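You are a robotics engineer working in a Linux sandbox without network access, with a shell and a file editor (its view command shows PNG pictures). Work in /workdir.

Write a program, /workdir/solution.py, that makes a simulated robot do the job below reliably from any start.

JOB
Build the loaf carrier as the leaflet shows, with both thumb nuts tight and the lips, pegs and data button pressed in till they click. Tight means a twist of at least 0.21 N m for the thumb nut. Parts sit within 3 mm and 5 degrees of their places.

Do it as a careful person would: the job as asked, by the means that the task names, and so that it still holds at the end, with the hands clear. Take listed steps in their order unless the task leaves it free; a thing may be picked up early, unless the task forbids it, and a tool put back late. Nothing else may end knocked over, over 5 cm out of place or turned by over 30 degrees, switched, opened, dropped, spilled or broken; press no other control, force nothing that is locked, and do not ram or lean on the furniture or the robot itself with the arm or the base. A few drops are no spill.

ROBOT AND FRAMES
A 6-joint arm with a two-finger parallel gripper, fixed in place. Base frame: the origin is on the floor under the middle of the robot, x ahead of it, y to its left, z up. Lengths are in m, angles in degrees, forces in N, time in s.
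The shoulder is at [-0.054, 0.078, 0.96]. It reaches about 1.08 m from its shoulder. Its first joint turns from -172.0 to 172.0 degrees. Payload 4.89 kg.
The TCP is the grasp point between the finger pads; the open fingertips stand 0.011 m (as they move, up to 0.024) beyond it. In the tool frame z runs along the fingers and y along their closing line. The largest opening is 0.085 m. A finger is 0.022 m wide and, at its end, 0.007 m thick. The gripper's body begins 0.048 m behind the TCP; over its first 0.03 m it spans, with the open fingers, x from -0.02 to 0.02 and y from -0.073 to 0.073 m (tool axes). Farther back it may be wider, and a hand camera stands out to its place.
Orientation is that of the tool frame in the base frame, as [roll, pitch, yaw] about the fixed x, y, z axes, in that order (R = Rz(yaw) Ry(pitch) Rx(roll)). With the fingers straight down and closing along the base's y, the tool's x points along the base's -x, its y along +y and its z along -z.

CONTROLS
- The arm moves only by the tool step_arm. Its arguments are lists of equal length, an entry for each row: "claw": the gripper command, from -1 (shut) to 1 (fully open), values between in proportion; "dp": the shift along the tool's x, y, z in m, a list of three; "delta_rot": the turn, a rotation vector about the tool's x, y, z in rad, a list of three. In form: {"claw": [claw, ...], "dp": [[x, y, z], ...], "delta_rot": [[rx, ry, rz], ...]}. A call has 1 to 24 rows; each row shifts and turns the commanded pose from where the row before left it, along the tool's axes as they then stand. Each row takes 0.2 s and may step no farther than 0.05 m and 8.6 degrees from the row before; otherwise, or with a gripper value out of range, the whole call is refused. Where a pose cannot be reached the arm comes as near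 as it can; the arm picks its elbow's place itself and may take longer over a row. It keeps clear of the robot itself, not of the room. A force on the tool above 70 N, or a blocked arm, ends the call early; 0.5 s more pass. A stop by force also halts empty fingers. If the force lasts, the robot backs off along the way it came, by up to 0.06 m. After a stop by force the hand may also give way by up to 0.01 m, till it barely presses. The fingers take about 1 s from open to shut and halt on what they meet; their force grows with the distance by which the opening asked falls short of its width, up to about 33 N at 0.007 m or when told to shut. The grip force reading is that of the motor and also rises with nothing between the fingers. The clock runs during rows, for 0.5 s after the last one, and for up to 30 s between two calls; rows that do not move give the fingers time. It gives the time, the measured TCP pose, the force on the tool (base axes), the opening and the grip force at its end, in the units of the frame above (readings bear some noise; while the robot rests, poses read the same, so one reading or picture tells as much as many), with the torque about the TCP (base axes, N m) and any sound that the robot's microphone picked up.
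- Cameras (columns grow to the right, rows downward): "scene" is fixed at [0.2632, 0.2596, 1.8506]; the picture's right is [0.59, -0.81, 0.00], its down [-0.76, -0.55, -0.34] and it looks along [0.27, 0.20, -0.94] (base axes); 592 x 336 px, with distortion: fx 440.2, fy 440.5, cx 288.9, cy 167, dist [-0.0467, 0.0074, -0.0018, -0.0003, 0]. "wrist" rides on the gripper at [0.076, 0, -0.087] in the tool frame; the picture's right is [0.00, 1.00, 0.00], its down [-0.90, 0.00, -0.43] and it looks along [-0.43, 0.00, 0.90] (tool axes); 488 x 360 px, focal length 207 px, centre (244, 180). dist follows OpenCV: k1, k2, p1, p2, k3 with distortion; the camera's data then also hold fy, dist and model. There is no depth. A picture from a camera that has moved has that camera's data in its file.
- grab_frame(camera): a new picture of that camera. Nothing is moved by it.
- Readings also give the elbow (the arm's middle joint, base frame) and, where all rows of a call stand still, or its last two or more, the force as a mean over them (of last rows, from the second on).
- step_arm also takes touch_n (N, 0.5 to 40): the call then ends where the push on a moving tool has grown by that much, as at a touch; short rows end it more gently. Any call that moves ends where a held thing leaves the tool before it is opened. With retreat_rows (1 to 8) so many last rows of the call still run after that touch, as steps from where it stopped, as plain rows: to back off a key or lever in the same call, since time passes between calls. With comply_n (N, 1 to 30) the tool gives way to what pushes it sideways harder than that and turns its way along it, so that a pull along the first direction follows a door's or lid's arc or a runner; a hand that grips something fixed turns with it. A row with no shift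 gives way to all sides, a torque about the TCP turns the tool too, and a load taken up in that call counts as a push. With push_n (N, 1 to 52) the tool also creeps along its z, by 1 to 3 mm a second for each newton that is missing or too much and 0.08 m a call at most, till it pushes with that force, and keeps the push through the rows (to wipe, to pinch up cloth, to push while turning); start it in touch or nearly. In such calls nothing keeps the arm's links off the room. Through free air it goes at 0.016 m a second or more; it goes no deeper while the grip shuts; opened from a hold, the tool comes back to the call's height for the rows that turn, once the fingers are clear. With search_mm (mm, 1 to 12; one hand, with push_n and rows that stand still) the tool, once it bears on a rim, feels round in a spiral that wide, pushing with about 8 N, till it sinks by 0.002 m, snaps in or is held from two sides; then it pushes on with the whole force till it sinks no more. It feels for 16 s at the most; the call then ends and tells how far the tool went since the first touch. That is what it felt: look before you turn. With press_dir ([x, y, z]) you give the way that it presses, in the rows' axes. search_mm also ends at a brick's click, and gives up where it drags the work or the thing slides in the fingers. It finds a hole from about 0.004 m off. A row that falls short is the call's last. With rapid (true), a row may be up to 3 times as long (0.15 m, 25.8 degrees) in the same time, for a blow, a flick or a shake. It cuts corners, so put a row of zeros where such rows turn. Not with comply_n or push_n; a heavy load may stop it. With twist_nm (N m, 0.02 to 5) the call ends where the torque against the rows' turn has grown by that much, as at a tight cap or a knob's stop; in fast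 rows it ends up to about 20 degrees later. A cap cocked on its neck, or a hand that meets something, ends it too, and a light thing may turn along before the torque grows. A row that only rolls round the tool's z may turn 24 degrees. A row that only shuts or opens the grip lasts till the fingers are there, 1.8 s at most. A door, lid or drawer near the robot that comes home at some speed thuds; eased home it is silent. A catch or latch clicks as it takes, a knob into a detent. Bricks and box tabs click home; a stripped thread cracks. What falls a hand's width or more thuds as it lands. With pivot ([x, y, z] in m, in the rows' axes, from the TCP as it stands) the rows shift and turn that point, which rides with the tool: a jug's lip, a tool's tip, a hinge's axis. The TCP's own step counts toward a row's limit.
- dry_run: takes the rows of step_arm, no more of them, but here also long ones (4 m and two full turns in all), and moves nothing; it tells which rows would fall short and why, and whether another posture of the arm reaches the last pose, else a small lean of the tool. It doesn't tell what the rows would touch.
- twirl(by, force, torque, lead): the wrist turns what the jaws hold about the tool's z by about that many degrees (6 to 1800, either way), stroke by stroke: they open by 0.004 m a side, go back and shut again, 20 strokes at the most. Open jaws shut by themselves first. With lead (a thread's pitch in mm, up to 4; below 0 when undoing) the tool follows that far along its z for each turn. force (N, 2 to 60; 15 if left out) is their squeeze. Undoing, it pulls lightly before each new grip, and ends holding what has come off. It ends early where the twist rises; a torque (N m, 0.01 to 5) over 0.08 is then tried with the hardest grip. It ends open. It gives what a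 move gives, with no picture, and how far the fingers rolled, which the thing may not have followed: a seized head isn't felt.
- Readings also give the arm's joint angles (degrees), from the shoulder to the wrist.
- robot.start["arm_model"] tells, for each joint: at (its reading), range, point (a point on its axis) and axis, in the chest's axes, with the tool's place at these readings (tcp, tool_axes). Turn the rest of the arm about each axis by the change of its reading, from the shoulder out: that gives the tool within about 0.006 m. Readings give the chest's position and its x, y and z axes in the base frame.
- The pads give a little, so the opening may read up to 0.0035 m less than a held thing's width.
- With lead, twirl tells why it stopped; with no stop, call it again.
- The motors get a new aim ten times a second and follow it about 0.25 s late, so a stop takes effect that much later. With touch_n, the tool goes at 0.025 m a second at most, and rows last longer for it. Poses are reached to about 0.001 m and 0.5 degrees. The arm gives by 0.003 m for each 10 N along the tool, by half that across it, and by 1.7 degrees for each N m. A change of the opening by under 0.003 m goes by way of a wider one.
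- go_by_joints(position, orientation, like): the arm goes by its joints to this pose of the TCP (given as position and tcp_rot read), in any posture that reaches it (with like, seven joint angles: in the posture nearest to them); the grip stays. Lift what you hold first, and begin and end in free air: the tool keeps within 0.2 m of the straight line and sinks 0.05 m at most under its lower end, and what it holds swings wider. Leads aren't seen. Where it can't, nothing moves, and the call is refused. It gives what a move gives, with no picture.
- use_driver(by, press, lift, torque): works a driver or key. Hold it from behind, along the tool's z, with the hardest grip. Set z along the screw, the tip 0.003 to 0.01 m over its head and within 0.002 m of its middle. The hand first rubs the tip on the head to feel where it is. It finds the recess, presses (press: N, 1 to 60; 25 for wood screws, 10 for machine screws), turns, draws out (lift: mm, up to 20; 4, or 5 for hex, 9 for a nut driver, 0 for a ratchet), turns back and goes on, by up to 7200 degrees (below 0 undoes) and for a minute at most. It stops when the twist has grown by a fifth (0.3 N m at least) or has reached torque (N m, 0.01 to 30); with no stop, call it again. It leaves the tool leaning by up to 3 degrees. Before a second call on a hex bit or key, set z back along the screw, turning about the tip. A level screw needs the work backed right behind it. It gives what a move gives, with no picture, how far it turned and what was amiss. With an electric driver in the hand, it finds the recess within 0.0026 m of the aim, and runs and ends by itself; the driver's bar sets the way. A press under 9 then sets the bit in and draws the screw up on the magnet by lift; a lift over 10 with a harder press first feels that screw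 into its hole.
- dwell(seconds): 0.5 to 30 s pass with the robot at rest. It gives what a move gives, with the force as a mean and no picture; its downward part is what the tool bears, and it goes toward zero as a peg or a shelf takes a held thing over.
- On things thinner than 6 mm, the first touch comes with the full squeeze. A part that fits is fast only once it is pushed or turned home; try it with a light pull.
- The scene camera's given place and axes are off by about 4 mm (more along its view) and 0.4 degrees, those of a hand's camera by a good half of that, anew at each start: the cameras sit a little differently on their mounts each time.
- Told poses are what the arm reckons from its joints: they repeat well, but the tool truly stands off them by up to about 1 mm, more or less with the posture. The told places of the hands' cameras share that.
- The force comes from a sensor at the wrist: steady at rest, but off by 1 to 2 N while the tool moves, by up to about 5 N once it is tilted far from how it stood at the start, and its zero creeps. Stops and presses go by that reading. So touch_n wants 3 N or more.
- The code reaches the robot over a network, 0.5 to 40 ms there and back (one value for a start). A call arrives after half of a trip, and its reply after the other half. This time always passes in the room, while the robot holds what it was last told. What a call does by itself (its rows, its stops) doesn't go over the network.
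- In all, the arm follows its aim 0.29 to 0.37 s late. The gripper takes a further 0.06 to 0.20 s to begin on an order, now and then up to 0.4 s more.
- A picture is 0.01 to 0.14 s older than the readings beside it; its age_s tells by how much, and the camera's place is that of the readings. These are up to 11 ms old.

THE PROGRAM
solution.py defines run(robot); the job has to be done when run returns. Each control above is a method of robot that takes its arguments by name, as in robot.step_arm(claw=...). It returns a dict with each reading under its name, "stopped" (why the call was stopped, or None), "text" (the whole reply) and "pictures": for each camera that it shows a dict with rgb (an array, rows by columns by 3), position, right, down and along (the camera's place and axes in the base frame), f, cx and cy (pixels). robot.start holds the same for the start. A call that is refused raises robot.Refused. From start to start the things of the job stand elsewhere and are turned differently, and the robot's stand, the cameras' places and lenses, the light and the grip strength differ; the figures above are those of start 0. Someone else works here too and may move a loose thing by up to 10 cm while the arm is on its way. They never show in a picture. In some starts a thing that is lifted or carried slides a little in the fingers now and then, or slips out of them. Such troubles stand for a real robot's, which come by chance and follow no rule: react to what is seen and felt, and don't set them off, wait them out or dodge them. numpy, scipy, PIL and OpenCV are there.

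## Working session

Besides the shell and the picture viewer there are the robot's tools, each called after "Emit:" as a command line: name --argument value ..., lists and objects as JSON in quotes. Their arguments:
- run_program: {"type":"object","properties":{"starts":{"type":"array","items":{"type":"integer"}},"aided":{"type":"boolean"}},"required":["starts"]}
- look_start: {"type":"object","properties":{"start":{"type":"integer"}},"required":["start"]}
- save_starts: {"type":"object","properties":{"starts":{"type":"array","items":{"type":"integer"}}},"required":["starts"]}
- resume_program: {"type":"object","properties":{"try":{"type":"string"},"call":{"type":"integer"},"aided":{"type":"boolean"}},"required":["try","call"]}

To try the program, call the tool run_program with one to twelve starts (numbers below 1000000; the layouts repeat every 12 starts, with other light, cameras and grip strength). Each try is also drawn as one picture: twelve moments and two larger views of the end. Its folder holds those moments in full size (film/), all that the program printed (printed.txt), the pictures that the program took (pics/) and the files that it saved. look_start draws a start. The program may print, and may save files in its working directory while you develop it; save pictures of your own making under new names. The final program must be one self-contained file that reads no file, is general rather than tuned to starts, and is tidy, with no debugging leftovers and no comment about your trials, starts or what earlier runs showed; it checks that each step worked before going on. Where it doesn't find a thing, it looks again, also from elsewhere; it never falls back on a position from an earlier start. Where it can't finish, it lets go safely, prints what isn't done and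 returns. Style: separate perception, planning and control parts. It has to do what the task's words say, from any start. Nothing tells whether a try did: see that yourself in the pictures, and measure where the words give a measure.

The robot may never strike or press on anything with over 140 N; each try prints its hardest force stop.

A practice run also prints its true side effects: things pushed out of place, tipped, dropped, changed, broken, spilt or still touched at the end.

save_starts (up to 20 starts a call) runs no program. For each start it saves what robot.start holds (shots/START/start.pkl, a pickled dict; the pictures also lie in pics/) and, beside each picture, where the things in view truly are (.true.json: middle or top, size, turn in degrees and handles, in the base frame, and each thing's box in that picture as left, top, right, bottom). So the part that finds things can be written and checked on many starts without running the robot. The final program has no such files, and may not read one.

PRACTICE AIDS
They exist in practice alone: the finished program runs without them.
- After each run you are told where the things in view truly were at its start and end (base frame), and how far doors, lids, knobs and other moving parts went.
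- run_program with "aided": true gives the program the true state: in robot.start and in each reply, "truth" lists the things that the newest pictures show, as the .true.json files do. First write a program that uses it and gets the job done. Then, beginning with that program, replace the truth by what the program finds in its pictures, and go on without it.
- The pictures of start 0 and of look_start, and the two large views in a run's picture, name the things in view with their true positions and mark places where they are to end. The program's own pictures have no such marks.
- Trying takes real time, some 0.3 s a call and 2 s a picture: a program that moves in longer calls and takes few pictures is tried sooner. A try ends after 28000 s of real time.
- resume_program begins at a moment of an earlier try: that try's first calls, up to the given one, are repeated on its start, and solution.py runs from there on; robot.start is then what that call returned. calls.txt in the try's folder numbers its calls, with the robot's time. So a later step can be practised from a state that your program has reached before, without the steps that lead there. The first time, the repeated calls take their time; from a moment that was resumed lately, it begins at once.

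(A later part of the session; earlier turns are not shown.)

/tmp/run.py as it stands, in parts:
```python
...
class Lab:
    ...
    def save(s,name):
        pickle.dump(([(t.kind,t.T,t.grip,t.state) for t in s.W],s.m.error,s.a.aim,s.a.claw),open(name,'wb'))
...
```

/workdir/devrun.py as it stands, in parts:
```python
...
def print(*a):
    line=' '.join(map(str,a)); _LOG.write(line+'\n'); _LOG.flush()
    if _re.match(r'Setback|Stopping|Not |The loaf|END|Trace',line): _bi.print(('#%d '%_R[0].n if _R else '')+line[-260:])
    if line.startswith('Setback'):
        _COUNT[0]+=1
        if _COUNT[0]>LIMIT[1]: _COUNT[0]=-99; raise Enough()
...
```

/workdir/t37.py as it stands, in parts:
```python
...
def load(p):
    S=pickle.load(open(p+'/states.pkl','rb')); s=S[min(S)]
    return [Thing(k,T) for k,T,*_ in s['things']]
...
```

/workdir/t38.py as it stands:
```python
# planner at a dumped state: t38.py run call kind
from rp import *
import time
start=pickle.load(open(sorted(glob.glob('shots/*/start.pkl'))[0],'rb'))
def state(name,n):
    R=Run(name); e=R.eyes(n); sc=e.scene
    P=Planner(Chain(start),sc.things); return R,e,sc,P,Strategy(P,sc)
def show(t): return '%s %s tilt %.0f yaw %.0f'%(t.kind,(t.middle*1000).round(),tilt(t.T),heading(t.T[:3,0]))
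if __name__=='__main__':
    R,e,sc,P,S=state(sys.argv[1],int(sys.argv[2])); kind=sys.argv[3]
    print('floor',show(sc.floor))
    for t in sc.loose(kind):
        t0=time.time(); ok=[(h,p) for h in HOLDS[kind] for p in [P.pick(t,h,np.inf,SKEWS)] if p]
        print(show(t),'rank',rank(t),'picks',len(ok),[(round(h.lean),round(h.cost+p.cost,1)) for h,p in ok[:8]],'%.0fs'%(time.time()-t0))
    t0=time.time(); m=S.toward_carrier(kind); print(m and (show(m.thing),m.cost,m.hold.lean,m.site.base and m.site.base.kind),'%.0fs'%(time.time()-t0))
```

Emit:
run_program --starts '[1020,1021,1022,1023,1024,1025,1026,1027,1028,1029,1030,1031]'

```text
start 1020: the program ran to its end; ended at 1093 s after 427 calls; force stops 0; side effects: none; picture: runs/037_start1020/film.png
truly, at the start (base frame, m): carrier floor middle [0.656, 0.44, 0.819], turned -89.0 degrees; end plate middle [0.66, 0.81, 0.802], turned -90.0 degrees; divider middle [0.49, 0.81, 0.787], turned -90.0 degrees; end plate middle [0.66, 0.73, 0.802], turned -90.0 degrees; divider middle [0.49, 0.73, 0.787], turned -90.0 degrees; fence rod middle [0.615, 0.138, 0.814], turned -90.0 degrees; fence rod middle [0.615, 0.08, 0.814], turned -90.0 degrees; fence rod middle [0.615, 0.022, 0.814], turned -90.0 degrees; fence rod middle [0.675, 0.138, 0.814], turned -90.0 degrees; fence rod middle [0.675, 0.08, 0.814], turned -90.0 degrees; fence rod middle [0.675, 0.022, 0.814], turned -90.0 degrees; top rail middle [0.455, 0.425, 0.756], turned -90.0 degrees; lip strip middle [0.399, 0.695, 0.748], turned -87.0 degrees; lip strip middle [0.486, 0.655, 0.748], turned 2.0 degrees; lip strip middle [0.52, 0.299, 0.748], turned 74.0 degrees; thumb nut middle [0.419, 0.415, 0.749], turned -143.0 degrees
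truly, at the end (base frame, m): carrier floor middle [0.639, 0.434, 0.819], turned -84.0 degrees; end plate middle [0.62, 0.63, 0.815], turned -84.0 degrees; divider middle [0.629, 0.498, 0.788], turned -84.0 degrees; end plate middle [0.658, 0.239, 0.815], turned -85.0 degrees; divider middle [0.641, 0.371, 0.788], turned -84.0 degrees; fence rod middle [0.688, 0.407, 0.815], turned -70.0 degrees; fence rod middle [0.681, 0.471, 0.815], turned -70.0 degrees; fence rod middle [0.676, 0.534, 0.815], turned -39.0 degrees; fence rod middle [0.7, 0.279, 0.815], turned -144.0 degrees; fence rod middle [0.669, 0.598, 0.815], turned -25.0 degrees; fence rod middle [0.694, 0.343, 0.815], turned -55.0 degrees; top rail middle [0.684, 0.438, 0.877], turned -84.0 degrees; lip strip middle [0.582, 0.429, 0.765], turned -84.0 degrees; lip strip middle [0.595, 0.301, 0.765], turned 95.0 degrees; lip strip middle [0.57, 0.556, 0.765], turned 96.0 degrees; thumb nut middle [0.704, 0.244, 0.89], turned 90.0 degrees
The loaf carrier is built.

start 1021: the program ran to its end; ended at 1236 s after 519 calls; force stops 0; side effects: none; picture: runs/037_start1021/film.png
truly, at the start (base frame, m): carrier floor middle [0.752, 0.403, 0.819], turned -89.0 degrees; end plate middle [0.76, 0.76, 0.802], turned -90.0 degrees; divider middle [0.59, 0.76, 0.787], turned -90.0 degrees; end plate middle [0.76, 0.68, 0.802], turned -90.0 degrees; divider middle [0.59, 0.68, 0.787], turned -90.0 degrees; fence rod middle [0.715, 0.088, 0.814], turned -90.0 degrees; fence rod middle [0.715, 0.03, 0.814], turned -90.0 degrees; fence rod middle [0.715, -0.028, 0.814], turned -90.0 degrees; fence rod middle [0.775, 0.088, 0.814], turned -90.0 degrees; fence rod middle [0.775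, 0.03, 0.814], turned -90.0 degrees; fence rod middle [0.775, -0.028, 0.814], turned -90.0 degrees; top rail middle [0.555, 0.375, 0.756], turned -90.0 degrees; lip strip middle [0.622, 0.502, 0.748], turned -87.0 degrees; lip strip middle [0.883, 0.589, 0.748], turned -84.0 degrees; lip strip middle [0.85, 0.217, 0.748], turned 82.0 degrees; thumb nut middle [0.703, -0.106, 0.749], turned -62.0 degrees
truly, at the end (base frame, m): carrier floor middle [0.717, 0.375, 0.819], turned -80.0 degrees; end plate middle [0.681, 0.567, 0.815], turned -80.0 degrees; divider middle [0.701, 0.436, 0.788], turned -80.0 degrees; end plate middle [0.752, 0.182, 0.815], turned -79.0 degrees; divider middle [0.725, 0.311, 0.788], turned -79.0 degrees; fence rod middle [0.768, 0.352, 0.815], turned -79.0 degrees; fence rod middle [0.757, 0.414, 0.815], turned -49.0 degrees; fence rod middle [0.745, 0.477, 0.815], turned -50.0 degrees; fence rod middle [0.791, 0.225, 0.815], turned -139.0 degrees; fence rod middle [0.779, 0.288, 0.815], turned -64.0 degrees; fence rod middle [0.733, 0.54, 0.815], turned 11.0 degrees; top rail middle [0.763, 0.383, 0.877], turned -80.0 degrees; lip strip middle [0.638, 0.49, 0.765], turned -80.0 degrees; lip strip middle [0.684, 0.238, 0.765], turned -80.0 degrees; lip strip middle [0.661, 0.364, 0.765], turned 100.0 degrees; thumb nut middle [0.797, 0.19, 0.89], turned -68.0 degrees
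Setback: the lip does not look as expected.
The loaf carrier is built.

start 1022: the program ran to its end; ended at 1207 s after 464 calls; force stops 0; side effects: none; picture: runs/037_start1022/film.png
truly, at the start (base frame, m): carrier floor middle [0.65, 0.425, 0.819], turned -90.0 degrees; end plate middle [0.66, 0.81, 0.802], turned -90.0 degrees; divider middle [0.49, 0.81, 0.787], turned -90.0 degrees; end plate middle [0.66, 0.73, 0.802], turned -90.0 degrees; divider middle [0.49, 0.73, 0.787], turned -90.0 degrees; fence rod middle [0.615, 0.138, 0.814], turned -90.0 degrees; fence rod middle [0.615, 0.08, 0.814], turned -90.0 degrees; fence rod middle [0.615, 0.022, 0.814], turned -90.0 degrees; fence rod middle [0.675, 0.138, 0.814], turned -90.0 degrees; fence rod middle [0.675, 0.08, 0.814], turned -90.0 degrees; fence rod middle [0.675, 0.022, 0.814], turned -90.0 degrees; top rail middle [0.455, 0.425, 0.756], turned -90.0 degrees; lip strip middle [0.497, 0.902, 0.748], turned -53.0 degrees; lip strip middle [0.612, 0.653, 0.748], turned -177.0 degrees; lip strip middle [0.67, 0.183, 0.748], turned 159.0 degrees; thumb nut middle [0.623, -0.019, 0.749], turned -115.0 degrees
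truly, at the end (base frame, m): carrier floor middle [0.642, 0.421, 0.819], turned -88.0 degrees; end plate middle [0.636, 0.617, 0.815], turned -89.0 degrees; divider middle [0.637, 0.485, 0.788], turned -88.0 degrees; end plate middle [0.649, 0.224, 0.815], turned -88.0 degrees; divider middle [0.641, 0.357, 0.788], turned -88.0 degrees; fence rod middle [0.69, 0.39, 0.815], turned -74.0 degrees; fence rod middle [0.688, 0.454, 0.815], turned -58.0 degrees; fence rod middle [0.686, 0.518, 0.815], turned -45.0 degrees; fence rod middle [0.693, 0.262, 0.815], turned -28.0 degrees; fence rod middle [0.684, 0.582, 0.815], turned 6.0 degrees; fence rod middle [0.691, 0.326, 0.815], turned -59.0 degrees; top rail middle [0.688, 0.421, 0.877], turned -89.0 degrees; lip strip middle [0.589, 0.291, 0.765], turned -88.0 degrees; lip strip middle [0.585, 0.419, 0.765], turned -88.0 degrees; lip strip middle [0.582, 0.547, 0.765], turned -88.0 degrees; thumb nut middle [0.683, 0.618, 0.89], turned -23.0 degrees
The loaf carrier is built.

start 1023: the program ran to its end; ended at 1074 s after 422 calls; force stops 0; side effects: none; picture: runs/037_start1023/film.png
truly, at the start (base frame, m): carrier floor middle [0.713, 0.359, 0.819], turned -89.0 degrees; end plate middle [0.71, 0.76, 0.802], turned -90.0 degrees; divider middle [0.54, 0.76, 0.787], turned -90.0 degrees; end plate middle [0.71, 0.68, 0.802], turned -90.0 degrees; divider middle [0.54, 0.68, 0.787], turned -90.0 degrees; fence rod middle [0.665, 0.088, 0.814], turned -90.0 degrees; fence rod middle [0.665, 0.03, 0.814], turned -90.0 degrees; fence rod middle [0.665, -0.028, 0.814], turned -90.0 degrees; fence rod middle [0.725, 0.088, 0.814], turned -90.0 degrees; fence rod middle [0.725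, 0.03, 0.814], turned -90.0 degrees; fence rod middle [0.725, -0.028, 0.814], turned -90.0 degrees; top rail middle [0.505, 0.375, 0.756], turned -90.0 degrees; lip strip middle [0.582, 0.522, 0.748], turned -112.0 degrees; lip strip middle [0.814, 0.225, 0.748], turned -91.0 degrees; lip strip middle [0.579, -0.127, 0.748], turned -38.0 degrees; thumb nut middle [0.544, 0.042, 0.765], turned -18.0 degrees
truly, at the end (base frame, m): carrier floor middle [0.707, 0.356, 0.819], turned -87.0 degrees; end plate middle [0.697, 0.551, 0.815], turned -86.0 degrees; divider middle [0.699, 0.419, 0.788], turned -87.0 degrees; end plate middle [0.718, 0.159, 0.815], turned -87.0 degrees; divider middle [0.706, 0.292, 0.788], turned -87.0 degrees; fence rod middle [0.755, 0.326, 0.815], turned -72.0 degrees; fence rod middle [0.751, 0.39, 0.815], turned -57.0 degrees; fence rod middle [0.748, 0.454, 0.815], turned -56.0 degrees; fence rod middle [0.762, 0.198, 0.815], turned -162.0 degrees; fence rod middle [0.758, 0.263, 0.815], turned -72.0 degrees; fence rod middle [0.744, 0.518, 0.815], turned 3.0 degrees; top rail middle [0.753, 0.358, 0.877], turned -87.0 degrees; lip strip middle [0.65, 0.352, 0.765], turned -87.0 degrees; lip strip middle [0.657, 0.225, 0.765], turned -87.0 degrees; lip strip middle [0.643, 0.48, 0.765], turned 93.0 degrees; thumb nut middle [0.742, 0.554, 0.89], turned -157.0 degrees
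The loaf carrier is built.

start 1024: the program ran to its end; ended at 1210 s after 484 calls; force stops 0; side effects: none; picture: runs/037_start1024/film.png
truly, at the start (base frame, m): carrier floor middle [0.75, 0.375, 0.819], turned -90.0 degrees; end plate middle [0.76, 0.76, 0.802], turned -90.0 degrees; divider middle [0.59, 0.76, 0.787], turned -90.0 degrees; end plate middle [0.76, 0.68, 0.802], turned -90.0 degrees; divider middle [0.59, 0.68, 0.787], turned -90.0 degrees; fence rod middle [0.715, 0.088, 0.814], turned -90.0 degrees; fence rod middle [0.715, 0.03, 0.814], turned -90.0 degrees; fence rod middle [0.715, -0.028, 0.814], turned -90.0 degrees; fence rod middle [0.775, 0.088, 0.814], turned -90.0 degrees; fence rod middle [0.775, 0.03, 0.814], turned -90.0 degrees; fence rod middle [0.775, -0.028, 0.814], turned -90.0 degrees; top rail middle [0.555, 0.375, 0.756], turned -90.0 degrees; lip strip middle [0.628, 0.617, 0.748], turned 169.0 degrees; lip strip middle [0.617, 0.415, 0.748], turned -66.0 degrees; lip strip middle [0.926, 0.126, 0.748], turned -1.0 degrees; thumb nut middle [0.82, -0.063, 0.749], turned 0.0 degrees
truly, at the end (base frame, m): carrier floor middle [0.718, 0.364, 0.819], turned -81.0 degrees; end plate middle [0.686, 0.558, 0.815], turned -81.0 degrees; divider middle [0.703, 0.426, 0.788], turned -81.0 degrees; end plate middle [0.75, 0.17, 0.815], turned -81.0 degrees; divider middle [0.724, 0.3, 0.788], turned -81.0 degrees; fence rod middle [0.769, 0.339, 0.815], turned -93.0 degrees; fence rod middle [0.759, 0.402, 0.815], turned -51.0 degrees; fence rod middle [0.748, 0.465, 0.815], turned -51.0 degrees; fence rod middle [0.789, 0.213, 0.815], turned -141.0 degrees; fence rod middle [0.738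, 0.529, 0.815], turned -5.0 degrees; fence rod middle [0.779, 0.276, 0.815], turned -65.0 degrees; top rail middle [0.763, 0.371, 0.877], turned -81.0 degrees; lip strip middle [0.662, 0.355, 0.765], turned -80.0 degrees; lip strip middle [0.641, 0.481, 0.765], turned -81.0 degrees; lip strip middle [0.683, 0.228, 0.765], turned 99.0 degrees; thumb nut middle [0.732, 0.565, 0.89], turned 20.0 degrees
Setback: a part has slipped in the fingers.
Setback: a part has slipped in the fingers.
The loaf carrier is built.

start 1025: the program ran to its end; ended at 1068 s after 412 calls; force stops 0; side effects: none; picture: runs/037_start1025/film.png
truly, at the start (base frame, m): carrier floor middle [0.654, 0.462, 0.819], turned -91.0 degrees; end plate middle [0.66, 0.81, 0.802], turned -90.0 degrees; divider middle [0.49, 0.81, 0.787], turned -90.0 degrees; end plate middle [0.66, 0.73, 0.802], turned -90.0 degrees; divider middle [0.49, 0.73, 0.787], turned -90.0 degrees; fence rod middle [0.615, 0.138, 0.814], turned -90.0 degrees; fence rod middle [0.615, 0.08, 0.814], turned -90.0 degrees; fence rod middle [0.615, 0.022, 0.814], turned -90.0 degrees; fence rod middle [0.675, 0.138, 0.814], turned -90.0 degrees; fence rod middle [0.675, 0.08, 0.814], turned -90.0 degrees; fence rod middle [0.675, 0.022, 0.814], turned -90.0 degrees; top rail middle [0.455, 0.425, 0.756], turned -90.0 degrees; lip strip middle [0.522, 0.603, 0.748], turned -83.0 degrees; lip strip middle [0.546, 0.328, 0.748], turned -84.0 degrees; lip strip middle [0.838, 0.094, 0.748], turned -50.0 degrees; thumb nut middle [0.508, 0.072, 0.765], turned -172.0 degrees
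truly, at the end (base frame, m): carrier floor middle [0.633, 0.441, 0.819], turned -86.0 degrees; end plate middle [0.62, 0.636, 0.815], turned -86.0 degrees; divider middle [0.625, 0.504, 0.788], turned -86.0 degrees; end plate middle [0.647, 0.245, 0.815], turned -86.0 degrees; divider middle [0.634, 0.377, 0.788], turned -86.0 degrees; fence rod middle [0.682, 0.412, 0.815], turned -71.0 degrees; fence rod middle [0.677, 0.476, 0.815], turned -56.0 degrees; fence rod middle [0.672, 0.54, 0.815], turned -41.0 degrees; fence rod middle [0.691, 0.284, 0.815], turned -26.0 degrees; fence rod middle [0.668, 0.604, 0.815], turned -26.0 degrees; fence rod middle [0.686, 0.348, 0.815], turned -56.0 degrees; top rail middle [0.679, 0.443, 0.877], turned -86.0 degrees; lip strip middle [0.577, 0.437, 0.765], turned -86.0 degrees; lip strip middle [0.568, 0.564, 0.765], turned -86.0 degrees; lip strip middle [0.586, 0.309, 0.765], turned 94.0 degrees; thumb nut middle [0.665, 0.639, 0.89], turned 160.0 degrees
The loaf carrier is built.

start 1026: the program ran to its end; ended at 1363 s after 568 calls; force stops 0; side effects: none; picture: runs/037_start1026/film.png
truly, at the start (base frame, m): carrier floor middle [0.75, 0.406, 0.819], turned -89.0 degrees; end plate middle [0.76, 0.81, 0.802], turned -90.0 degrees; divider middle [0.59, 0.81, 0.787], turned -90.0 degrees; end plate middle [0.76, 0.73, 0.802], turned -90.0 degrees; divider middle [0.59, 0.73, 0.787], turned -90.0 degrees; fence rod middle [0.715, 0.138, 0.814], turned -90.0 degrees; fence rod middle [0.715, 0.08, 0.814], turned -90.0 degrees; fence rod middle [0.715, 0.022, 0.814], turned -90.0 degrees; fence rod middle [0.775, 0.138, 0.814], turned -90.0 degrees; fence rod middle [0.775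, 0.08, 0.814], turned -90.0 degrees; fence rod middle [0.775, 0.022, 0.814], turned -90.0 degrees; top rail middle [0.555, 0.425, 0.756], turned -90.0 degrees; lip strip middle [0.836, 0.648, 0.748], turned 176.0 degrees; lip strip middle [0.852, 0.441, 0.748], turned 95.0 degrees; lip strip middle [0.617, 0.55, 0.748], turned -81.0 degrees; thumb nut middle [0.553, -0.015, 0.752], turned -57.0 degrees
truly, at the end (base frame, m): carrier floor middle [0.708, 0.393, 0.819], turned -76.0 degrees; end plate middle [0.755, 0.202, 0.815], turned -76.0 degrees; divider middle [0.689, 0.454, 0.788], turned -76.0 degrees; end plate middle [0.661, 0.584, 0.815], turned -76.0 degrees; divider middle [0.719, 0.33, 0.788], turned -76.0 degrees; fence rod middle [0.745, 0.435, 0.815], turned -62.0 degrees; fence rod middle [0.73, 0.497, 0.815], turned -62.0 degrees; fence rod middle [0.791, 0.249, 0.815], turned 178.0 degrees; fence rod middle [0.715, 0.56, 0.815], turned -2.0 degrees; fence rod middle [0.776, 0.31, 0.815], turned -77.0 degrees; fence rod middle [0.761, 0.373, 0.815], turned -63.0 degrees; top rail middle [0.754, 0.404, 0.877], turned -76.0 degrees; lip strip middle [0.683, 0.255, 0.765], turned 104.0 degrees; lip strip middle [0.653, 0.379, 0.765], turned 104.0 degrees; lip strip middle [0.622, 0.504, 0.765], turned -76.0 degrees; thumb nut middle [0.706, 0.594, 0.89], turned 13.0 degrees
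Setback: a part has slipped in the fingers.
Setback: the rod is not seen as it was put.
The loaf carrier is built.

start 1027: the program ran to its end; ended at 1327 s after 519 calls; force stops 0; side effects: none; picture: runs/037_start1027/film.png
truly, at the start (base frame, m): carrier floor middle [0.65, 0.375, 0.819], turned -90.0 degrees; end plate middle [0.66, 0.76, 0.802], turned -90.0 degrees; divider middle [0.49, 0.76, 0.787], turned -90.0 degrees; end plate middle [0.66, 0.68, 0.802], turned -90.0 degrees; divider middle [0.49, 0.68, 0.787], turned -90.0 degrees; fence rod middle [0.615, 0.088, 0.814], turned -90.0 degrees; fence rod middle [0.615, 0.03, 0.814], turned -90.0 degrees; fence rod middle [0.615, -0.028, 0.814], turned -90.0 degrees; fence rod middle [0.675, 0.088, 0.814], turned -90.0 degrees; fence rod middle [0.675, 0.03, 0.814], turned -90.0 degrees; fence rod middle [0.675, -0.028, 0.814], turned -90.0 degrees; top rail middle [0.455, 0.375, 0.756], turned -90.0 degrees; lip strip middle [0.532, 0.447, 0.748], turned 74.0 degrees; lip strip middle [0.406, 0.475, 0.748], turned 85.0 degrees; lip strip middle [0.529, -0.128, 0.748], turned 176.0 degrees; thumb nut middle [0.716, 0.06, 0.749], turned 133.0 degrees
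truly, at the end (base frame, m): carrier floor middle [0.65, 0.375, 0.819], turned -90.0 degrees; end plate middle [0.65, 0.571, 0.815], turned -90.0 degrees; divider middle [0.646, 0.439, 0.788], turned -90.0 degrees; end plate middle [0.649, 0.179, 0.815], turned -90.0 degrees; divider middle [0.645, 0.311, 0.788], turned -90.0 degrees; fence rod middle [0.695, 0.342, 0.815], turned -75.0 degrees; fence rod middle [0.695, 0.406, 0.815], turned -60.0 degrees; fence rod middle [0.695, 0.47, 0.815], turned -47.0 degrees; fence rod middle [0.695, 0.214, 0.815], turned -30.0 degrees; fence rod middle [0.696, 0.534, 0.815], turned 0.0 degrees; fence rod middle [0.696, 0.278, 0.815], turned -60.0 degrees; top rail middle [0.695, 0.375, 0.877], turned -90.0 degrees; lip strip middle [0.593, 0.247, 0.765], turned 90.0 degrees; lip strip middle [0.593, 0.375, 0.765], turned 90.0 degrees; lip strip middle [0.593, 0.503, 0.765], turned -90.0 degrees; thumb nut middle [0.696, 0.571, 0.89], turned 133.0 degrees
Setback: the lip does not look as expected.
Setback: a part has slipped in the fingers.
Setback: the peg does not look as expected.
Setback: the rail could not be taken where it lay.
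The loaf carrier is built.

start 1028: the program ran to its end; ended at 1261 s after 538 calls; force stops 0; side effects: none; picture: runs/037_start1028/film.png
truly, at the start (base frame, m): carrier floor middle [0.634, 0.498, 0.819], turned -88.0 degrees; end plate middle [0.66, 0.86, 0.802], turned -90.0 degrees; divider middle [0.49, 0.86, 0.787], turned -90.0 degrees; end plate middle [0.66, 0.78, 0.802], turned -90.0 degrees; divider middle [0.49, 0.78, 0.787], turned -90.0 degrees; fence rod middle [0.615, 0.188, 0.814], turned -90.0 degrees; fence rod middle [0.615, 0.13, 0.814], turned -90.0 degrees; fence rod middle [0.615, 0.072, 0.814], turned -90.0 degrees; fence rod middle [0.675, 0.188, 0.814], turned -90.0 degrees; fence rod middle [0.675, 0.13, 0.814], turned -90.0 degrees; fence rod middle [0.675, 0.072, 0.814], turned -90.0 degrees; top rail middle [0.455, 0.475, 0.756], turned -90.0 degrees; lip strip middle [0.514, 0.541, 0.748], turned -98.0 degrees; lip strip middle [0.398, 0.597, 0.748], turned -74.0 degrees; lip strip middle [0.519, 0.366, 0.748], turned -69.0 degrees; thumb nut middle [0.449, 0.009, 0.749], turned -74.0 degrees
truly, at the end (base frame, m): carrier floor middle [0.611, 0.466, 0.819], turned -83.0 degrees; end plate middle [0.588, 0.66, 0.815], turned -83.0 degrees; divider middle [0.599, 0.529, 0.788], turned -83.0 degrees; end plate middle [0.634, 0.271, 0.815], turned -83.0 degrees; divider middle [0.614, 0.402, 0.788], turned -83.0 degrees; fence rod middle [0.661, 0.439, 0.815], turned -68.0 degrees; fence rod middle [0.652, 0.502, 0.815], turned -53.0 degrees; fence rod middle [0.645, 0.566, 0.815], turned -53.0 degrees; fence rod middle [0.676, 0.312, 0.815], turned -23.0 degrees; fence rod middle [0.638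, 0.63, 0.815], turned -23.0 degrees; fence rod middle [0.668, 0.375, 0.815], turned -68.0 degrees; top rail middle [0.657, 0.47, 0.877], turned -83.0 degrees; lip strip middle [0.554, 0.459, 0.765], turned -83.0 degrees; lip strip middle [0.539, 0.586, 0.765], turned -83.0 degrees; lip strip middle [0.569, 0.332, 0.765], turned -83.0 degrees; thumb nut middle [0.633, 0.666, 0.89], turned 8.0 degrees
Setback: the nut does not look as expected.
The loaf carrier is built.

start 1029: the program ran to its end; ended at 1373 s after 567 calls; force stops 0; side effects: none; picture: runs/037_start1029/film.png
truly, at the start (base frame, m): carrier floor middle [0.581, 0.119, 0.819], turned -90.0 degrees; end plate middle [0.61, 0.51, 0.802], turned -90.0 degrees; divider middle [0.44, 0.51, 0.787], turned -90.0 degrees; end plate middle [0.61, 0.43, 0.802], turned -90.0 degrees; divider middle [0.44, 0.43, 0.787], turned -90.0 degrees; fence rod middle [0.565, -0.162, 0.814], turned -90.0 degrees; fence rod middle [0.565, -0.22, 0.814], turned -90.0 degrees; fence rod middle [0.565, -0.278, 0.814], turned -90.0 degrees; fence rod middle [0.625, -0.162, 0.814], turned -90.0 degrees; fence rod middle [0.625, -0.22, 0.814], turned -90.0 degrees; fence rod middle [0.625, -0.278, 0.814], turned -90.0 degrees; top rail middle [0.405, 0.125, 0.756], turned -90.0 degrees; lip strip middle [0.655, 0.358, 0.748], turned -172.0 degrees; lip strip middle [0.462, 0.258, 0.748], turned -74.0 degrees; lip strip middle [0.356, 0.228, 0.748], turned 88.0 degrees; thumb nut middle [0.624, -0.121, 0.749], turned 179.0 degrees
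truly, at the end (base frame, m): carrier floor middle [0.58, 0.119, 0.819], turned -90.0 degrees; end plate middle [0.581, -0.077, 0.815], turned -90.0 degrees; divider middle [0.576, 0.055, 0.788], turned -90.0 degrees; end plate middle [0.579, 0.315, 0.815], turned -90.0 degrees; divider middle [0.575, 0.183, 0.788], turned -90.0 degrees; fence rod middle [0.626, 0.215, 0.815], turned -45.0 degrees; fence rod middle [0.626, 0.151, 0.815], turned -45.0 degrees; fence rod middle [0.626, 0.087, 0.815], turned -45.0 degrees; fence rod middle [0.627, 0.023, 0.815], turned -75.0 degrees; fence rod middle [0.626, 0.279, 0.815], turned 17.0 degrees; fence rod middle [0.626, -0.041, 0.815], turned -120.0 degrees; top rail middle [0.626, 0.119, 0.877], turned -90.0 degrees; lip strip middle [0.523, 0.119, 0.765], turned 90.0 degrees; lip strip middle [0.523, -0.009, 0.765], turned 90.0 degrees; lip strip middle [0.523, 0.247, 0.765], turned 90.0 degrees; thumb nut middle [0.626, -0.077, 0.89], turned 49.0 degrees
Setback: the end plate does not go in.
Setback: the nut does not look as expected.
The loaf carrier is built.

start 1030: the program ran to its end; ended at 1121 s after 456 calls; force stops 0; side effects: none; picture: runs/037_start1030/film.png
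truly, at the start (base frame, m): carrier floor middle [0.628, 0.432, 0.819], turned -86.0 degrees; end plate middle [0.61, 0.81, 0.802], turned -90.0 degrees; divider middle [0.44, 0.81, 0.787], turned -90.0 degrees; end plate middle [0.61, 0.73, 0.802], turned -90.0 degrees; divider middle [0.44, 0.73, 0.787], turned -90.0 degrees; fence rod middle [0.565, 0.138, 0.814], turned -90.0 degrees; fence rod middle [0.565, 0.08, 0.814], turned -90.0 degrees; fence rod middle [0.565, 0.022, 0.814], turned -90.0 degrees; fence rod middle [0.625, 0.138, 0.814], turned -90.0 degrees; fence rod middle [0.625, 0.08, 0.814], turned -90.0 degrees; fence rod middle [0.625, 0.022, 0.814], turned -90.0 degrees; top rail middle [0.405, 0.425, 0.756], turned -90.0 degrees; lip strip middle [0.358, 0.613, 0.748], turned 85.0 degrees; lip strip middle [0.482, 0.406, 0.748], turned -132.0 degrees; lip strip middle [0.365, 0.139, 0.748], turned -72.0 degrees; thumb nut middle [0.459, 0.265, 0.749], turned -98.0 degrees
truly, at the end (base frame, m): carrier floor middle [0.627, 0.432, 0.819], turned -86.0 degrees; end plate middle [0.613, 0.627, 0.815], turned -86.0 degrees; divider middle [0.618, 0.495, 0.788], turned -86.0 degrees; end plate middle [0.64, 0.236, 0.815], turned -86.0 degrees; divider middle [0.627, 0.368, 0.788], turned -86.0 degrees; fence rod middle [0.675, 0.403, 0.815], turned -71.0 degrees; fence rod middle [0.67, 0.467, 0.815], turned -56.0 degrees; fence rod middle [0.665, 0.531, 0.815], turned -41.0 degrees; fence rod middle [0.684, 0.275, 0.815], turned -146.0 degrees; fence rod middle [0.661, 0.595, 0.815], turned -11.0 degrees; fence rod middle [0.68, 0.339, 0.815], turned -56.0 degrees; top rail middle [0.672, 0.436, 0.877], turned -86.0 degrees; lip strip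 middle [0.579, 0.3, 0.765], turned 94.0 degrees; lip strip middle [0.57, 0.428, 0.765], turned -86.0 degrees; lip strip middle [0.561, 0.555, 0.765], turned 94.0 degrees; thumb nut middle [0.658, 0.63, 0.89], turned 179.0 degrees
The loaf carrier is built.

start 1031: the program ran to its end; ended at 1078 s after 416 calls; force stops 0; side effects: none; picture: runs/037_start1031/film.png
truly, at the start (base frame, m): carrier floor middle [0.636, 0.37, 0.819], turned -90.0 degrees; end plate middle [0.61, 0.81, 0.802], turned -90.0 degrees; divider middle [0.44, 0.81, 0.787], turned -90.0 degrees; end plate middle [0.61, 0.73, 0.802], turned -90.0 degrees; divider middle [0.44, 0.73, 0.787], turned -90.0 degrees; fence rod middle [0.565, 0.138, 0.814], turned -90.0 degrees; fence rod middle [0.565, 0.08, 0.814], turned -90.0 degrees; fence rod middle [0.565, 0.022, 0.814], turned -90.0 degrees; fence rod middle [0.625, 0.138, 0.814], turned -90.0 degrees; fence rod middle [0.625, 0.08, 0.814], turned -90.0 degrees; fence rod middle [0.625, 0.022, 0.814], turned -90.0 degrees; top rail middle [0.405, 0.425, 0.756], turned -90.0 degrees; lip strip middle [0.502, 0.565, 0.748], turned 94.0 degrees; lip strip middle [0.464, 0.477, 0.748], turned -93.0 degrees; lip strip middle [0.531, 0.272, 0.748], turned -98.0 degrees; thumb nut middle [0.53, 0.377, 0.749], turned -157.0 degrees
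truly, at the end (base frame, m): carrier floor middle [0.635, 0.37, 0.819], turned -90.0 degrees; end plate middle [0.634, 0.174, 0.815], turned -90.0 degrees; divider middle [0.631, 0.434, 0.788], turned -91.0 degrees; end plate middle [0.635, 0.566, 0.815], turned -90.0 degrees; divider middle [0.631, 0.306, 0.788], turned -90.0 degrees; fence rod middle [0.681, 0.338, 0.815], turned -76.0 degrees; fence rod middle [0.681, 0.402, 0.815], turned -60.0 degrees; fence rod middle [0.681, 0.466, 0.815], turned -45.0 degrees; fence rod middle [0.68, 0.21, 0.815], turned -91.0 degrees; fence rod middle [0.682, 0.53, 0.815], turned -15.0 degrees; fence rod middle [0.68, 0.273, 0.815], turned -60.0 degrees; top rail middle [0.681, 0.37, 0.877], turned -90.0 degrees; lip strip middle [0.578, 0.37, 0.765], turned 90.0 degrees; lip strip middle [0.579, 0.498, 0.765], turned -90.0 degrees; lip strip middle [0.578, 0.242, 0.765], turned 90.0 degrees; thumb nut middle [0.682, 0.566, 0.89], turned -170.0 degrees
The loaf carrier is built.
```

```bash
cd /workdir && cat t60.py | head -60; ls runs/037_start1020; ls runs/037_start1020/pics | tail -12; ls runs/037_start1020/film; tail -5 runs/037_start1020/calls.txt
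```

```text
# end truth of batch 035 (mm): rigid fit of the leaflet's places to the true middles
import numpy as np
D={
1008:("647 427 -87","P638 623,D639 491,P655 231,D645 363,R694 397,R691 461,R688 526,R700 269,R685 589,R697 333,T693 429,L590 425,L596 297,L584 553,N702 234"),
1009:("717 376 -80","P682 568,D701 438,R769 353,R757 415,R734 542,T763 384,L638 491,L661 365,N798 191,N727 577,T763 384"),
1010:("644 424 -89","P640 620,D638 488,P649 229,D642 361,R691 394,R689 458,R688 521,R694 266,R686 586,R693 330,T690 426,L591 295,L587 423,L584 551,N686 622"),
1011:("709 356 -87","P699 552,D702 420,P718 160,D707 292,R757 326,R754 390,R751 454,R762 198,R759 262,R748 518,T755 358,L652 353,L658 226,L646 481,N746 554"),
1012:("721 366 -82","P692 560,D708 429,P750 172,D727 302,R772 342,R762 405,R753 468,R790 214,R743 531,R781 278,T767 374,L665 358,L646 484,L684 231,N738 567"),
1013:("634 441 -86","P622 636,D625 504,P647 245,D635 376,R682 411,R678 476,R674 539,R691 284,R669 603,R687 347,T680 443,L577 437,L569 565,L586 309,N667 639"),
1014:("714 390 -78","P754 198,D696 452,P674 582,D723 327,R766 368,R753 431,R740 494,R792 244,R727 556,R778 306,T759 400,L684 253,L658 379,L632 504,N719 592"),
1015:("649 375 -90","P649 571,D645 439,P650 179,D645 311,R696 343,R696 407,R696 471,R696 215,R695 535,R695 279,T696 375,L593 247,L592 375,L592 503,N695 571"),
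1016:("611 474 -83","P585 669,D598 537,P636 280,D615 411,R660 449,R653 513,R644 576,R677 322,R635 639,R669 386,T657 481,L554 467,L538 594,L571 340,N631 675"),
1017:("581 120 -90","P581 -76,D577 56,P581 316,D576 183,R627 216,R627 152,R627 88,R627 24,R626 280,R628 -40,T626 121,L524 119,L524 -9,L523 247,N628 -76"),
1018:("628 432 -86","P614 627,D619 495,P642 236,D629 367,R676 403,R671 467,R667 531,R686 276,R662 594,R681 339,T674 434,L580 300,L571 428,L562 555,N688 240"),
1019:("635 370 -90","P634 174,D631 434,P635 566,D631 306,R681 338,R681 402,R681 466,R680 209,R681 530,R681 273,T680 369,L578 370,L579 498,L577 242,N682 566")}
PL={'P':[(0,196),(0,-196)],'D':[(-4,64),(-4,-64)],'R':[(46,y) for y in (160,96,32,-32,-96,-160)],'T':[(46,0)],'L':[(-57,y) for y in (128,0,-128)],'N':[(46,196),(46,-196)]}
for s,(f,parts) in D.items():
    x,y,a=map(float,f.split()); best=9e9
    for da in np.arange(-0.5,0.51,0.05):
        t=np.radians(a+90+da); R=np.array([[np.cos(t),-np.sin(t)],[np.sin(t),np.cos(t)]])
        best=min(best,max(min(np.linalg.norm(R@q+(x,y)-np.array(p[1:].split(),float)) for q in PL[p[0]]) for p in parts.split(',')))
    print(s,'largest offset %.1f mm'%best)
calls.txt
film
film.png
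pics
printed.txt
solution.py
453_wrist.json
453_wrist.png
456_wrist.json
456_wrist.png
467_wrist.json
467_wrist.png
469_wrist.json
469_wrist.png
471_wrist.json
471_wrist.png
473_wrist.json
473_wrist.png
00_0s.png
01_42s.png
02_111s.png
03_139s.png
04_178s.png
05_224s.png
06_314s.png
07_391s.png
08_482s.png
09_596s.png
10_983s.png
11_1093s.png
423 1082.2 s step_arm
424 1082.2 s grab_frame
425 1085.2 s step_arm
426 1085.2 s grab_frame
427 1093.3 s step_arm
```

View /workdir/runs/037_start1027/film.png

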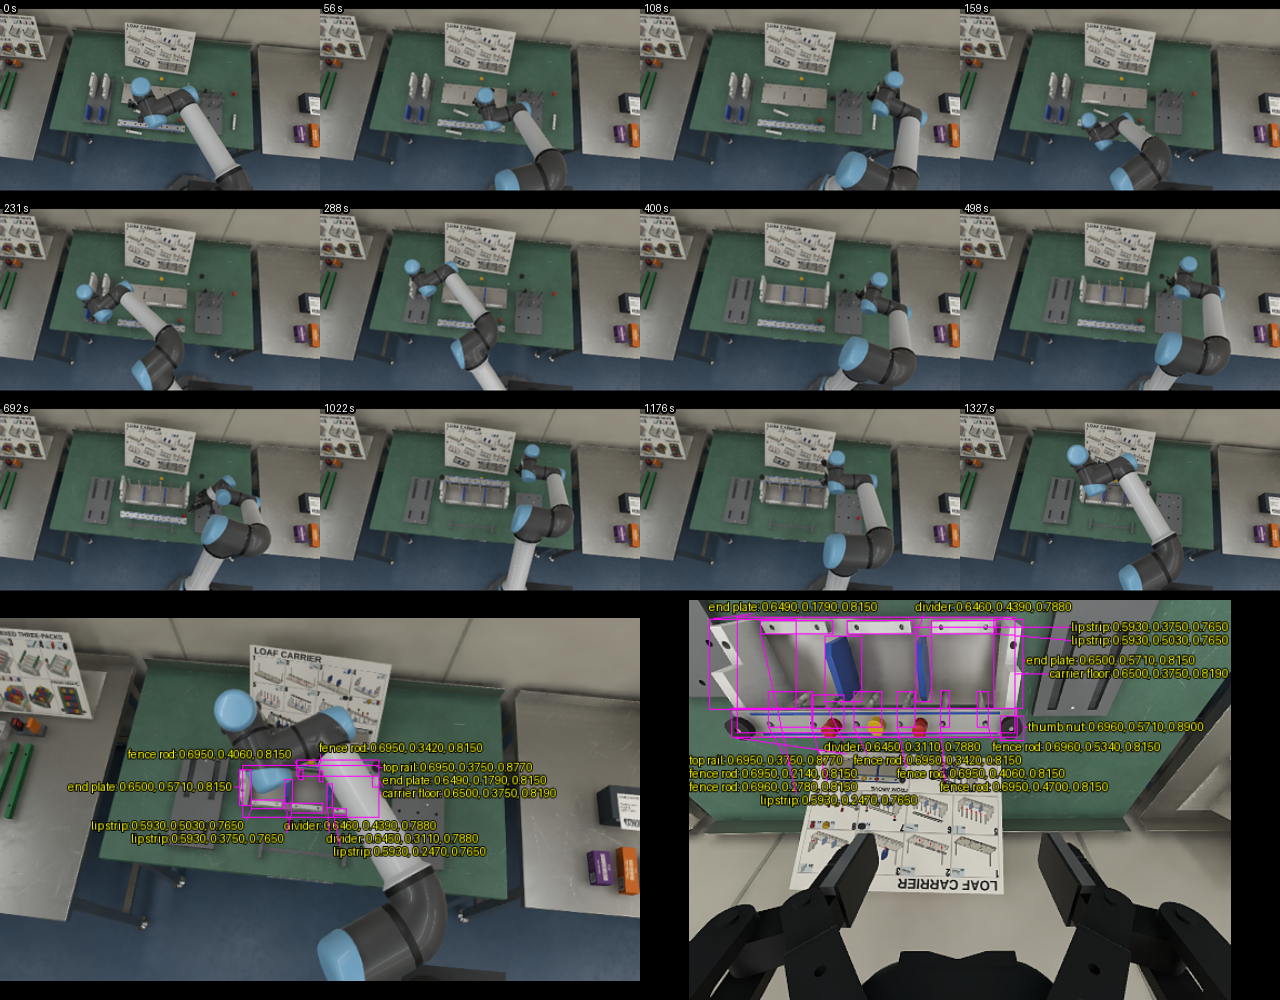

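```bash
cd /workdir && python3 - <<'EOF'
import re
s=open('t60.py').read()
new='''D={
1020:("639 434 -84","P620 630,D629 498,P658 239,D641 371,R688 407,R681 471,R676 534,R700 279,R669 598,R694 343,T684 438,L582 429,L595 301,L570 556,N704 244"),
1021:("717 375 -80","P681 567,D701 436,P752 182,D725 311,R768 352,R757 414,R745 477,R791 225,R779 288,R733 540,T763 383,L638 490,L684 238,L661 364,N797 190"),
1022:("642 421 -88","P636 617,D637 485,P649 224,D641 357,R690 390,R688 454,R686 518,R693 262,R684 582,R691 326,T688 421,L589 291,L585 419,L582 547,N683 618"),
1023:("707 356 -87","P697 551,D699 419,P718 159,D706 292,R755 326,R751 390,R748 454,R762 198,R758 263,R744 518,T753 358,L650 352,L657 225,L643 480,N742 554"),
1024:("718 364 -81","P686 558,D703 426,P750 170,D724 300,R769 339,R759 402,R748 465,R789 213,R738 529,R779 276,T763 371,L662 355,L641 481,L683 228,N732 565"),
1025:("633 441 -86","P620 636,D625 504,P647 245,D634 377,R682 412,R677 476,R672 540,R691 284,R668 604,R686 348,T679 443,L577 437,L568 564,L586 309,N665 639"),
1026:("708 393 -76","P755 202,D689 454,P661 584,D719 330,R745 435,R730 497,R791 249,R715 560,R776 310,R761 373,T754 404,L683 255,L653 379,L622 504,N706 594"),
1027:("650 375 -90","P650 571,D646 439,P649 179,D645 311,R695 342,R695 406,R695 470,R695 214,R696 534,R696 278,T695 375,L593 247,L593 375,L593 503,N696 571"),
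1028:("611 466 -83","P588 660,D599 529,P634 271,D614 402,R661 439,R652 502,R645 566,R676 312,R638 630,R668 375,T657 470,L554 459,L539 586,L569 332,N633 666"),
1029:("580 119 -90","P581 -77,D576 55,P579 315,D575 183,R626 215,R626 151,R626 87,R627 23,R626 279,R626 -41,T626 119,L523 119,L523 -9,L523 247,N626 -77"),
1030:("627 432 -86","P613 627,D618 495,P640 236,D627 368,R675 403,R670 467,R665 531,R684 275,R661 595,R680 339,T672 436,L579 300,L570 428,L561 555,N658 630"),
1031:("635 370 -90","P634 174,D631 434,P635 566,D631 306,R681 338,R681 402,R681 466,R680 210,R682 530,R680 273,T681 370,L578 370,L579 498,L578 242,N682 566")}
'''
a=s.index('D={'); b=s.index('PL=')
open('t61.py','w').write(s[:a]+new+s[b:])
EOF
python3 t61.py
python3 - <<'EOF'
import glob, json, numpy as np
from PIL import Image, ImageDraw
tiles=[]
for s in range(1020,1032):
    fs=sorted(glob.glob(f'/workdir/runs/037_start{s}/pics/*_wrist.png'), key=lambda f:int(f.split('/')[-1].split('_')[0]))[-3:]
    def down(f):
        j=json.load(open(f[:-4]+'.json')); return j['along'][2]
    f=min(fs,key=down)
    im=Image.open(f).convert('RGB')
    ImageDraw.Draw(im).text((4,4),f'{s} {f.split("/")[-1]}',fill=(255,255,0))
    tiles.append(im)
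w,h=tiles[0].size
M=Image.new('RGB',(w*3,h*4))
for i,t in enumerate(tiles): M.paste(t,((i%3)*w,(i//3)*h))
M.save('/workdir/v/end037.png'); print(M.size)
EOF
for s in $(seq 1020 1031); do echo "== $s"; cat runs/037_start$s/printed.txt; done; md5sum solution.py runs/037_start1020/solution.py
```

```text
1020 largest offset 1.1 mm
1021 largest offset 1.3 mm
1022 largest offset 1.4 mm
1023 largest offset 1.3 mm
1024 largest offset 1.1 mm
1025 largest offset 1.2 mm
1026 largest offset 1.3 mm
1027 largest offset 1.4 mm
1028 largest offset 1.5 mm
1029 largest offset 0.8 mm
1030 largest offset 1.2 mm
1031 largest offset 1.0 mm
(1464, 1440)
== 1020
The loaf carrier is built.
== 1021
Setback: the lip does not look as expected.
The loaf carrier is built.
== 1022
The loaf carrier is built.
== 1023
The loaf carrier is built.
== 1024
Setback: a part has slipped in the fingers.
Setback: a part has slipped in the fingers.
The loaf carrier is built.
== 1025
The loaf carrier is built.
== 1026
Setback: a part has slipped in the fingers.
Setback: the rod is not seen as it was put.
The loaf carrier is built.
== 1027
Setback: the lip does not look as expected.
Setback: a part has slipped in the fingers.
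Setback: the peg does not look as expected.
Setback: the rail could not be taken where it lay.
The loaf carrier is built.
== 1028
Setback: the nut does not look as expected.
The loaf carrier is built.
== 1029
Setback: the end plate does not go in.
Setback: the nut does not look as expected.
The loaf carrier is built.
== 1030
The loaf carrier is built.
== 1031
The loaf carrier is built.
25d652412ba0af7d4738f6ab7361f870  solution.py
25d652412ba0af7d4738f6ab7361f870  runs/037_start1020/solution.py
```

View /workdir/v/end037.png

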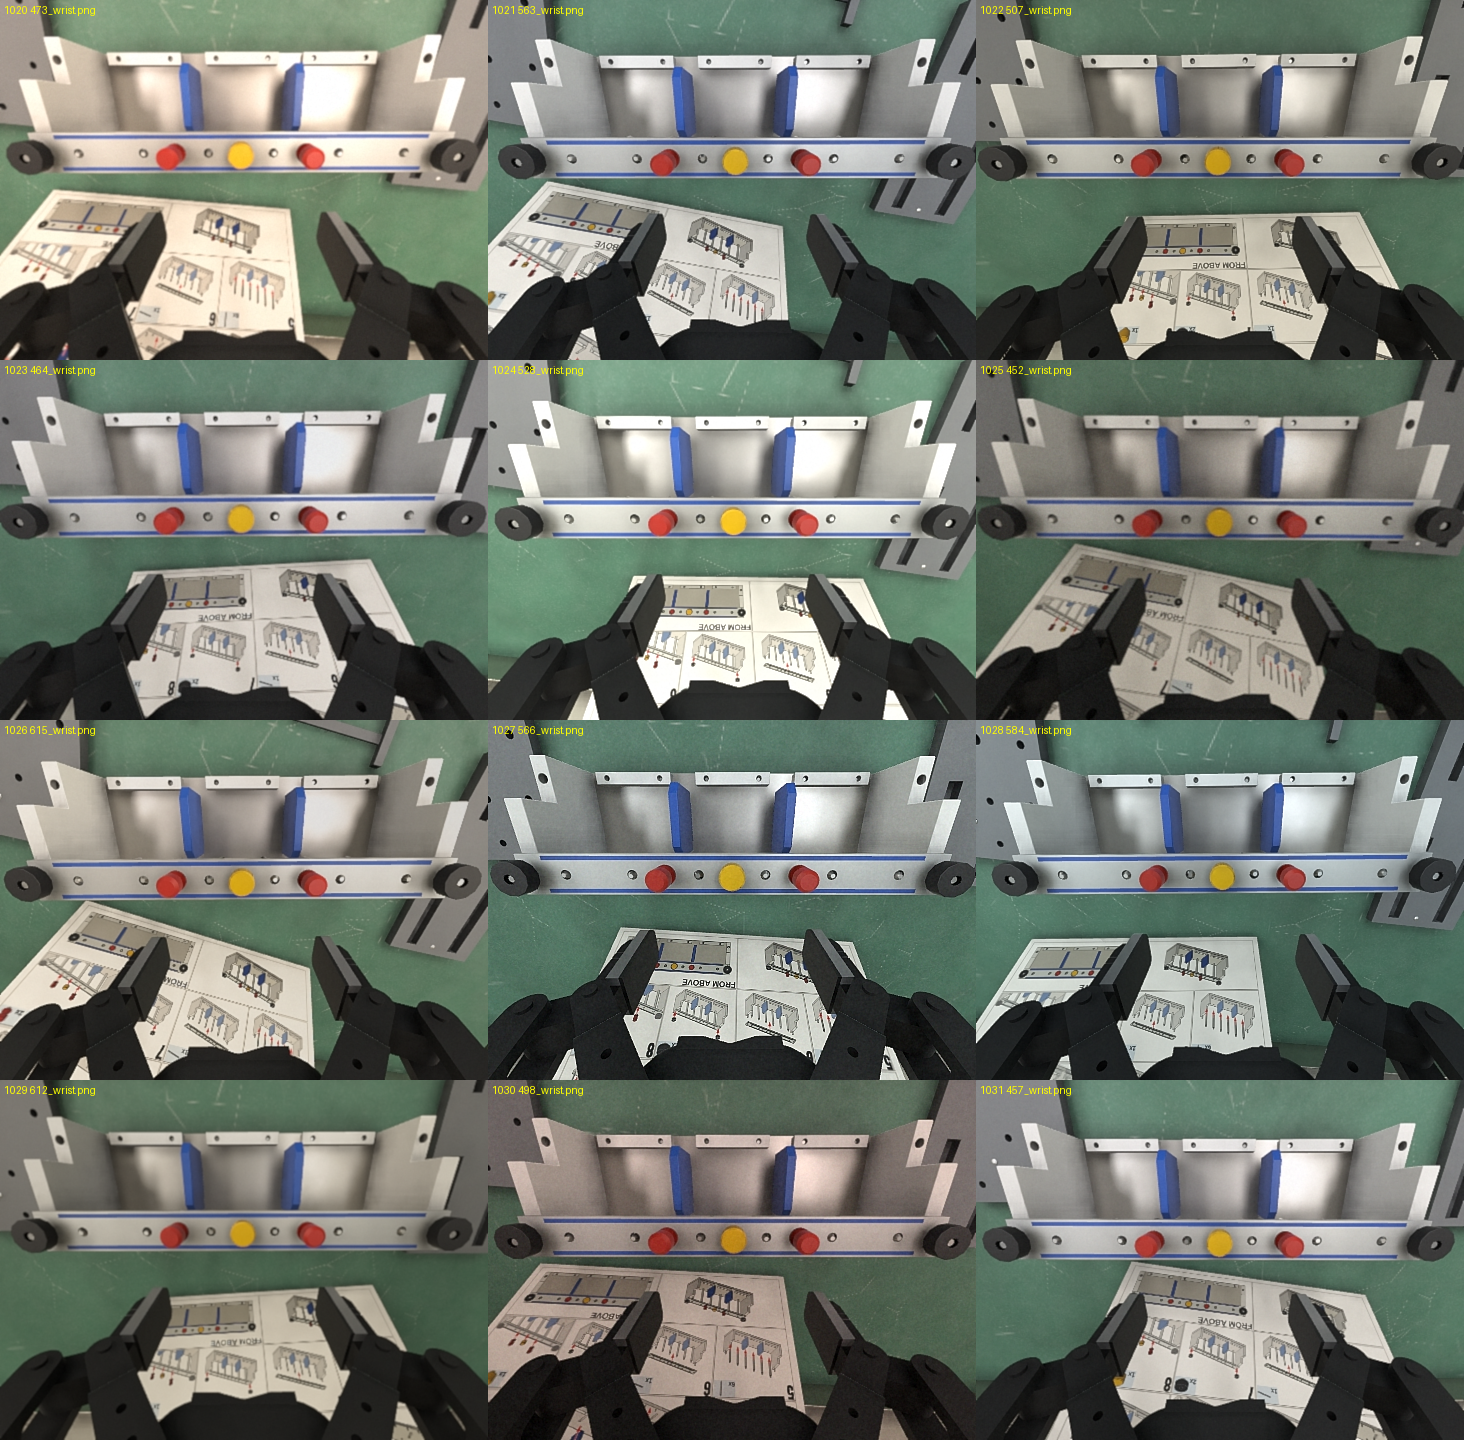

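```bash
cd /workdir && grep -n "slipped in the fingers\|not seen as it was put\|could not be taken where\|does not go in" solution.py; for s in 1024 1026 1027 1029; do echo "== $s"; ls runs/037_start$s/pics/*.png | wc -l; ls runs/037_start$s/film; done; head -30 runs/037_start1026/calls.txt
```

```text
2614:                raise Trouble('a part has slipped in the fingers', self.tool[:3, 3])
2713:                raise self._trouble('does not go in')
2726:        raise self._trouble('does not go in')
2740:        """Puts the part in a slot of its rack, pushing only if it does not go in freely."""
2944:            raise Trouble(f'the {thing.kind} is not seen as it was put', thing.middle)
3336:        raise Trouble(f'the {thing.kind} could not be taken where it lay', where)
== 1024
136
00_0s.png
01_39s.png
02_107s.png
03_134s.png
04_173s.png
05_255s.png
06_323s.png
07_453s.png
08_566s.png
09_703s.png
10_1122s.png
11_1210s.png
== 1026
160
00_0s.png
01_57s.png
02_111s.png
03_165s.png
04_237s.png
05_300s.png
06_417s.png
07_519s.png
08_715s.png
09_1033s.png
10_1212s.png
11_1363s.png
== 1027
149
00_0s.png
01_56s.png
02_108s.png
03_159s.png
04_231s.png
05_288s.png
06_400s.png
07_498s.png
08_692s.png
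09_1022s.png
10_1176s.png
11_1327s.png
== 1029
139
00_0s.png
01_55s.png
02_83s.png
03_156s.png
04_220s.png
05_313s.png
06_396s.png
07_554s.png
08_696s.png
09_1021s.png
10_1233s.png
11_1373s.png
1 0.0 s grab_frame
2 1.4 s step_arm
3 6.3 s step_arm
4 6.4 s grab_frame
5 9.8 s step_arm
6 9.8 s grab_frame
7 13.5 s step_arm
8 13.5 s grab_frame
9 17.2 s step_arm
10 17.2 s grab_frame
11 35.3 s step_arm
12 36.2 s step_arm
13 36.2 s grab_frame
14 40.2 s step_arm
15 40.2 s grab_frame
16 43.4 s step_arm
17 43.4 s grab_frame
18 47.5 s step_arm
19 47.5 s grab_frame
20 51.3 s step_arm
21 51.3 s grab_frame
22 57.2 s step_arm
23 58.7 s step_arm
24 58.7 s grab_frame
25 61.8 s step_arm
26 61.8 s grab_frame
27 65.1 s step_arm
28 65.2 s grab_frame
29 69.2 s step_arm
30 69.3 s grab_frame
```

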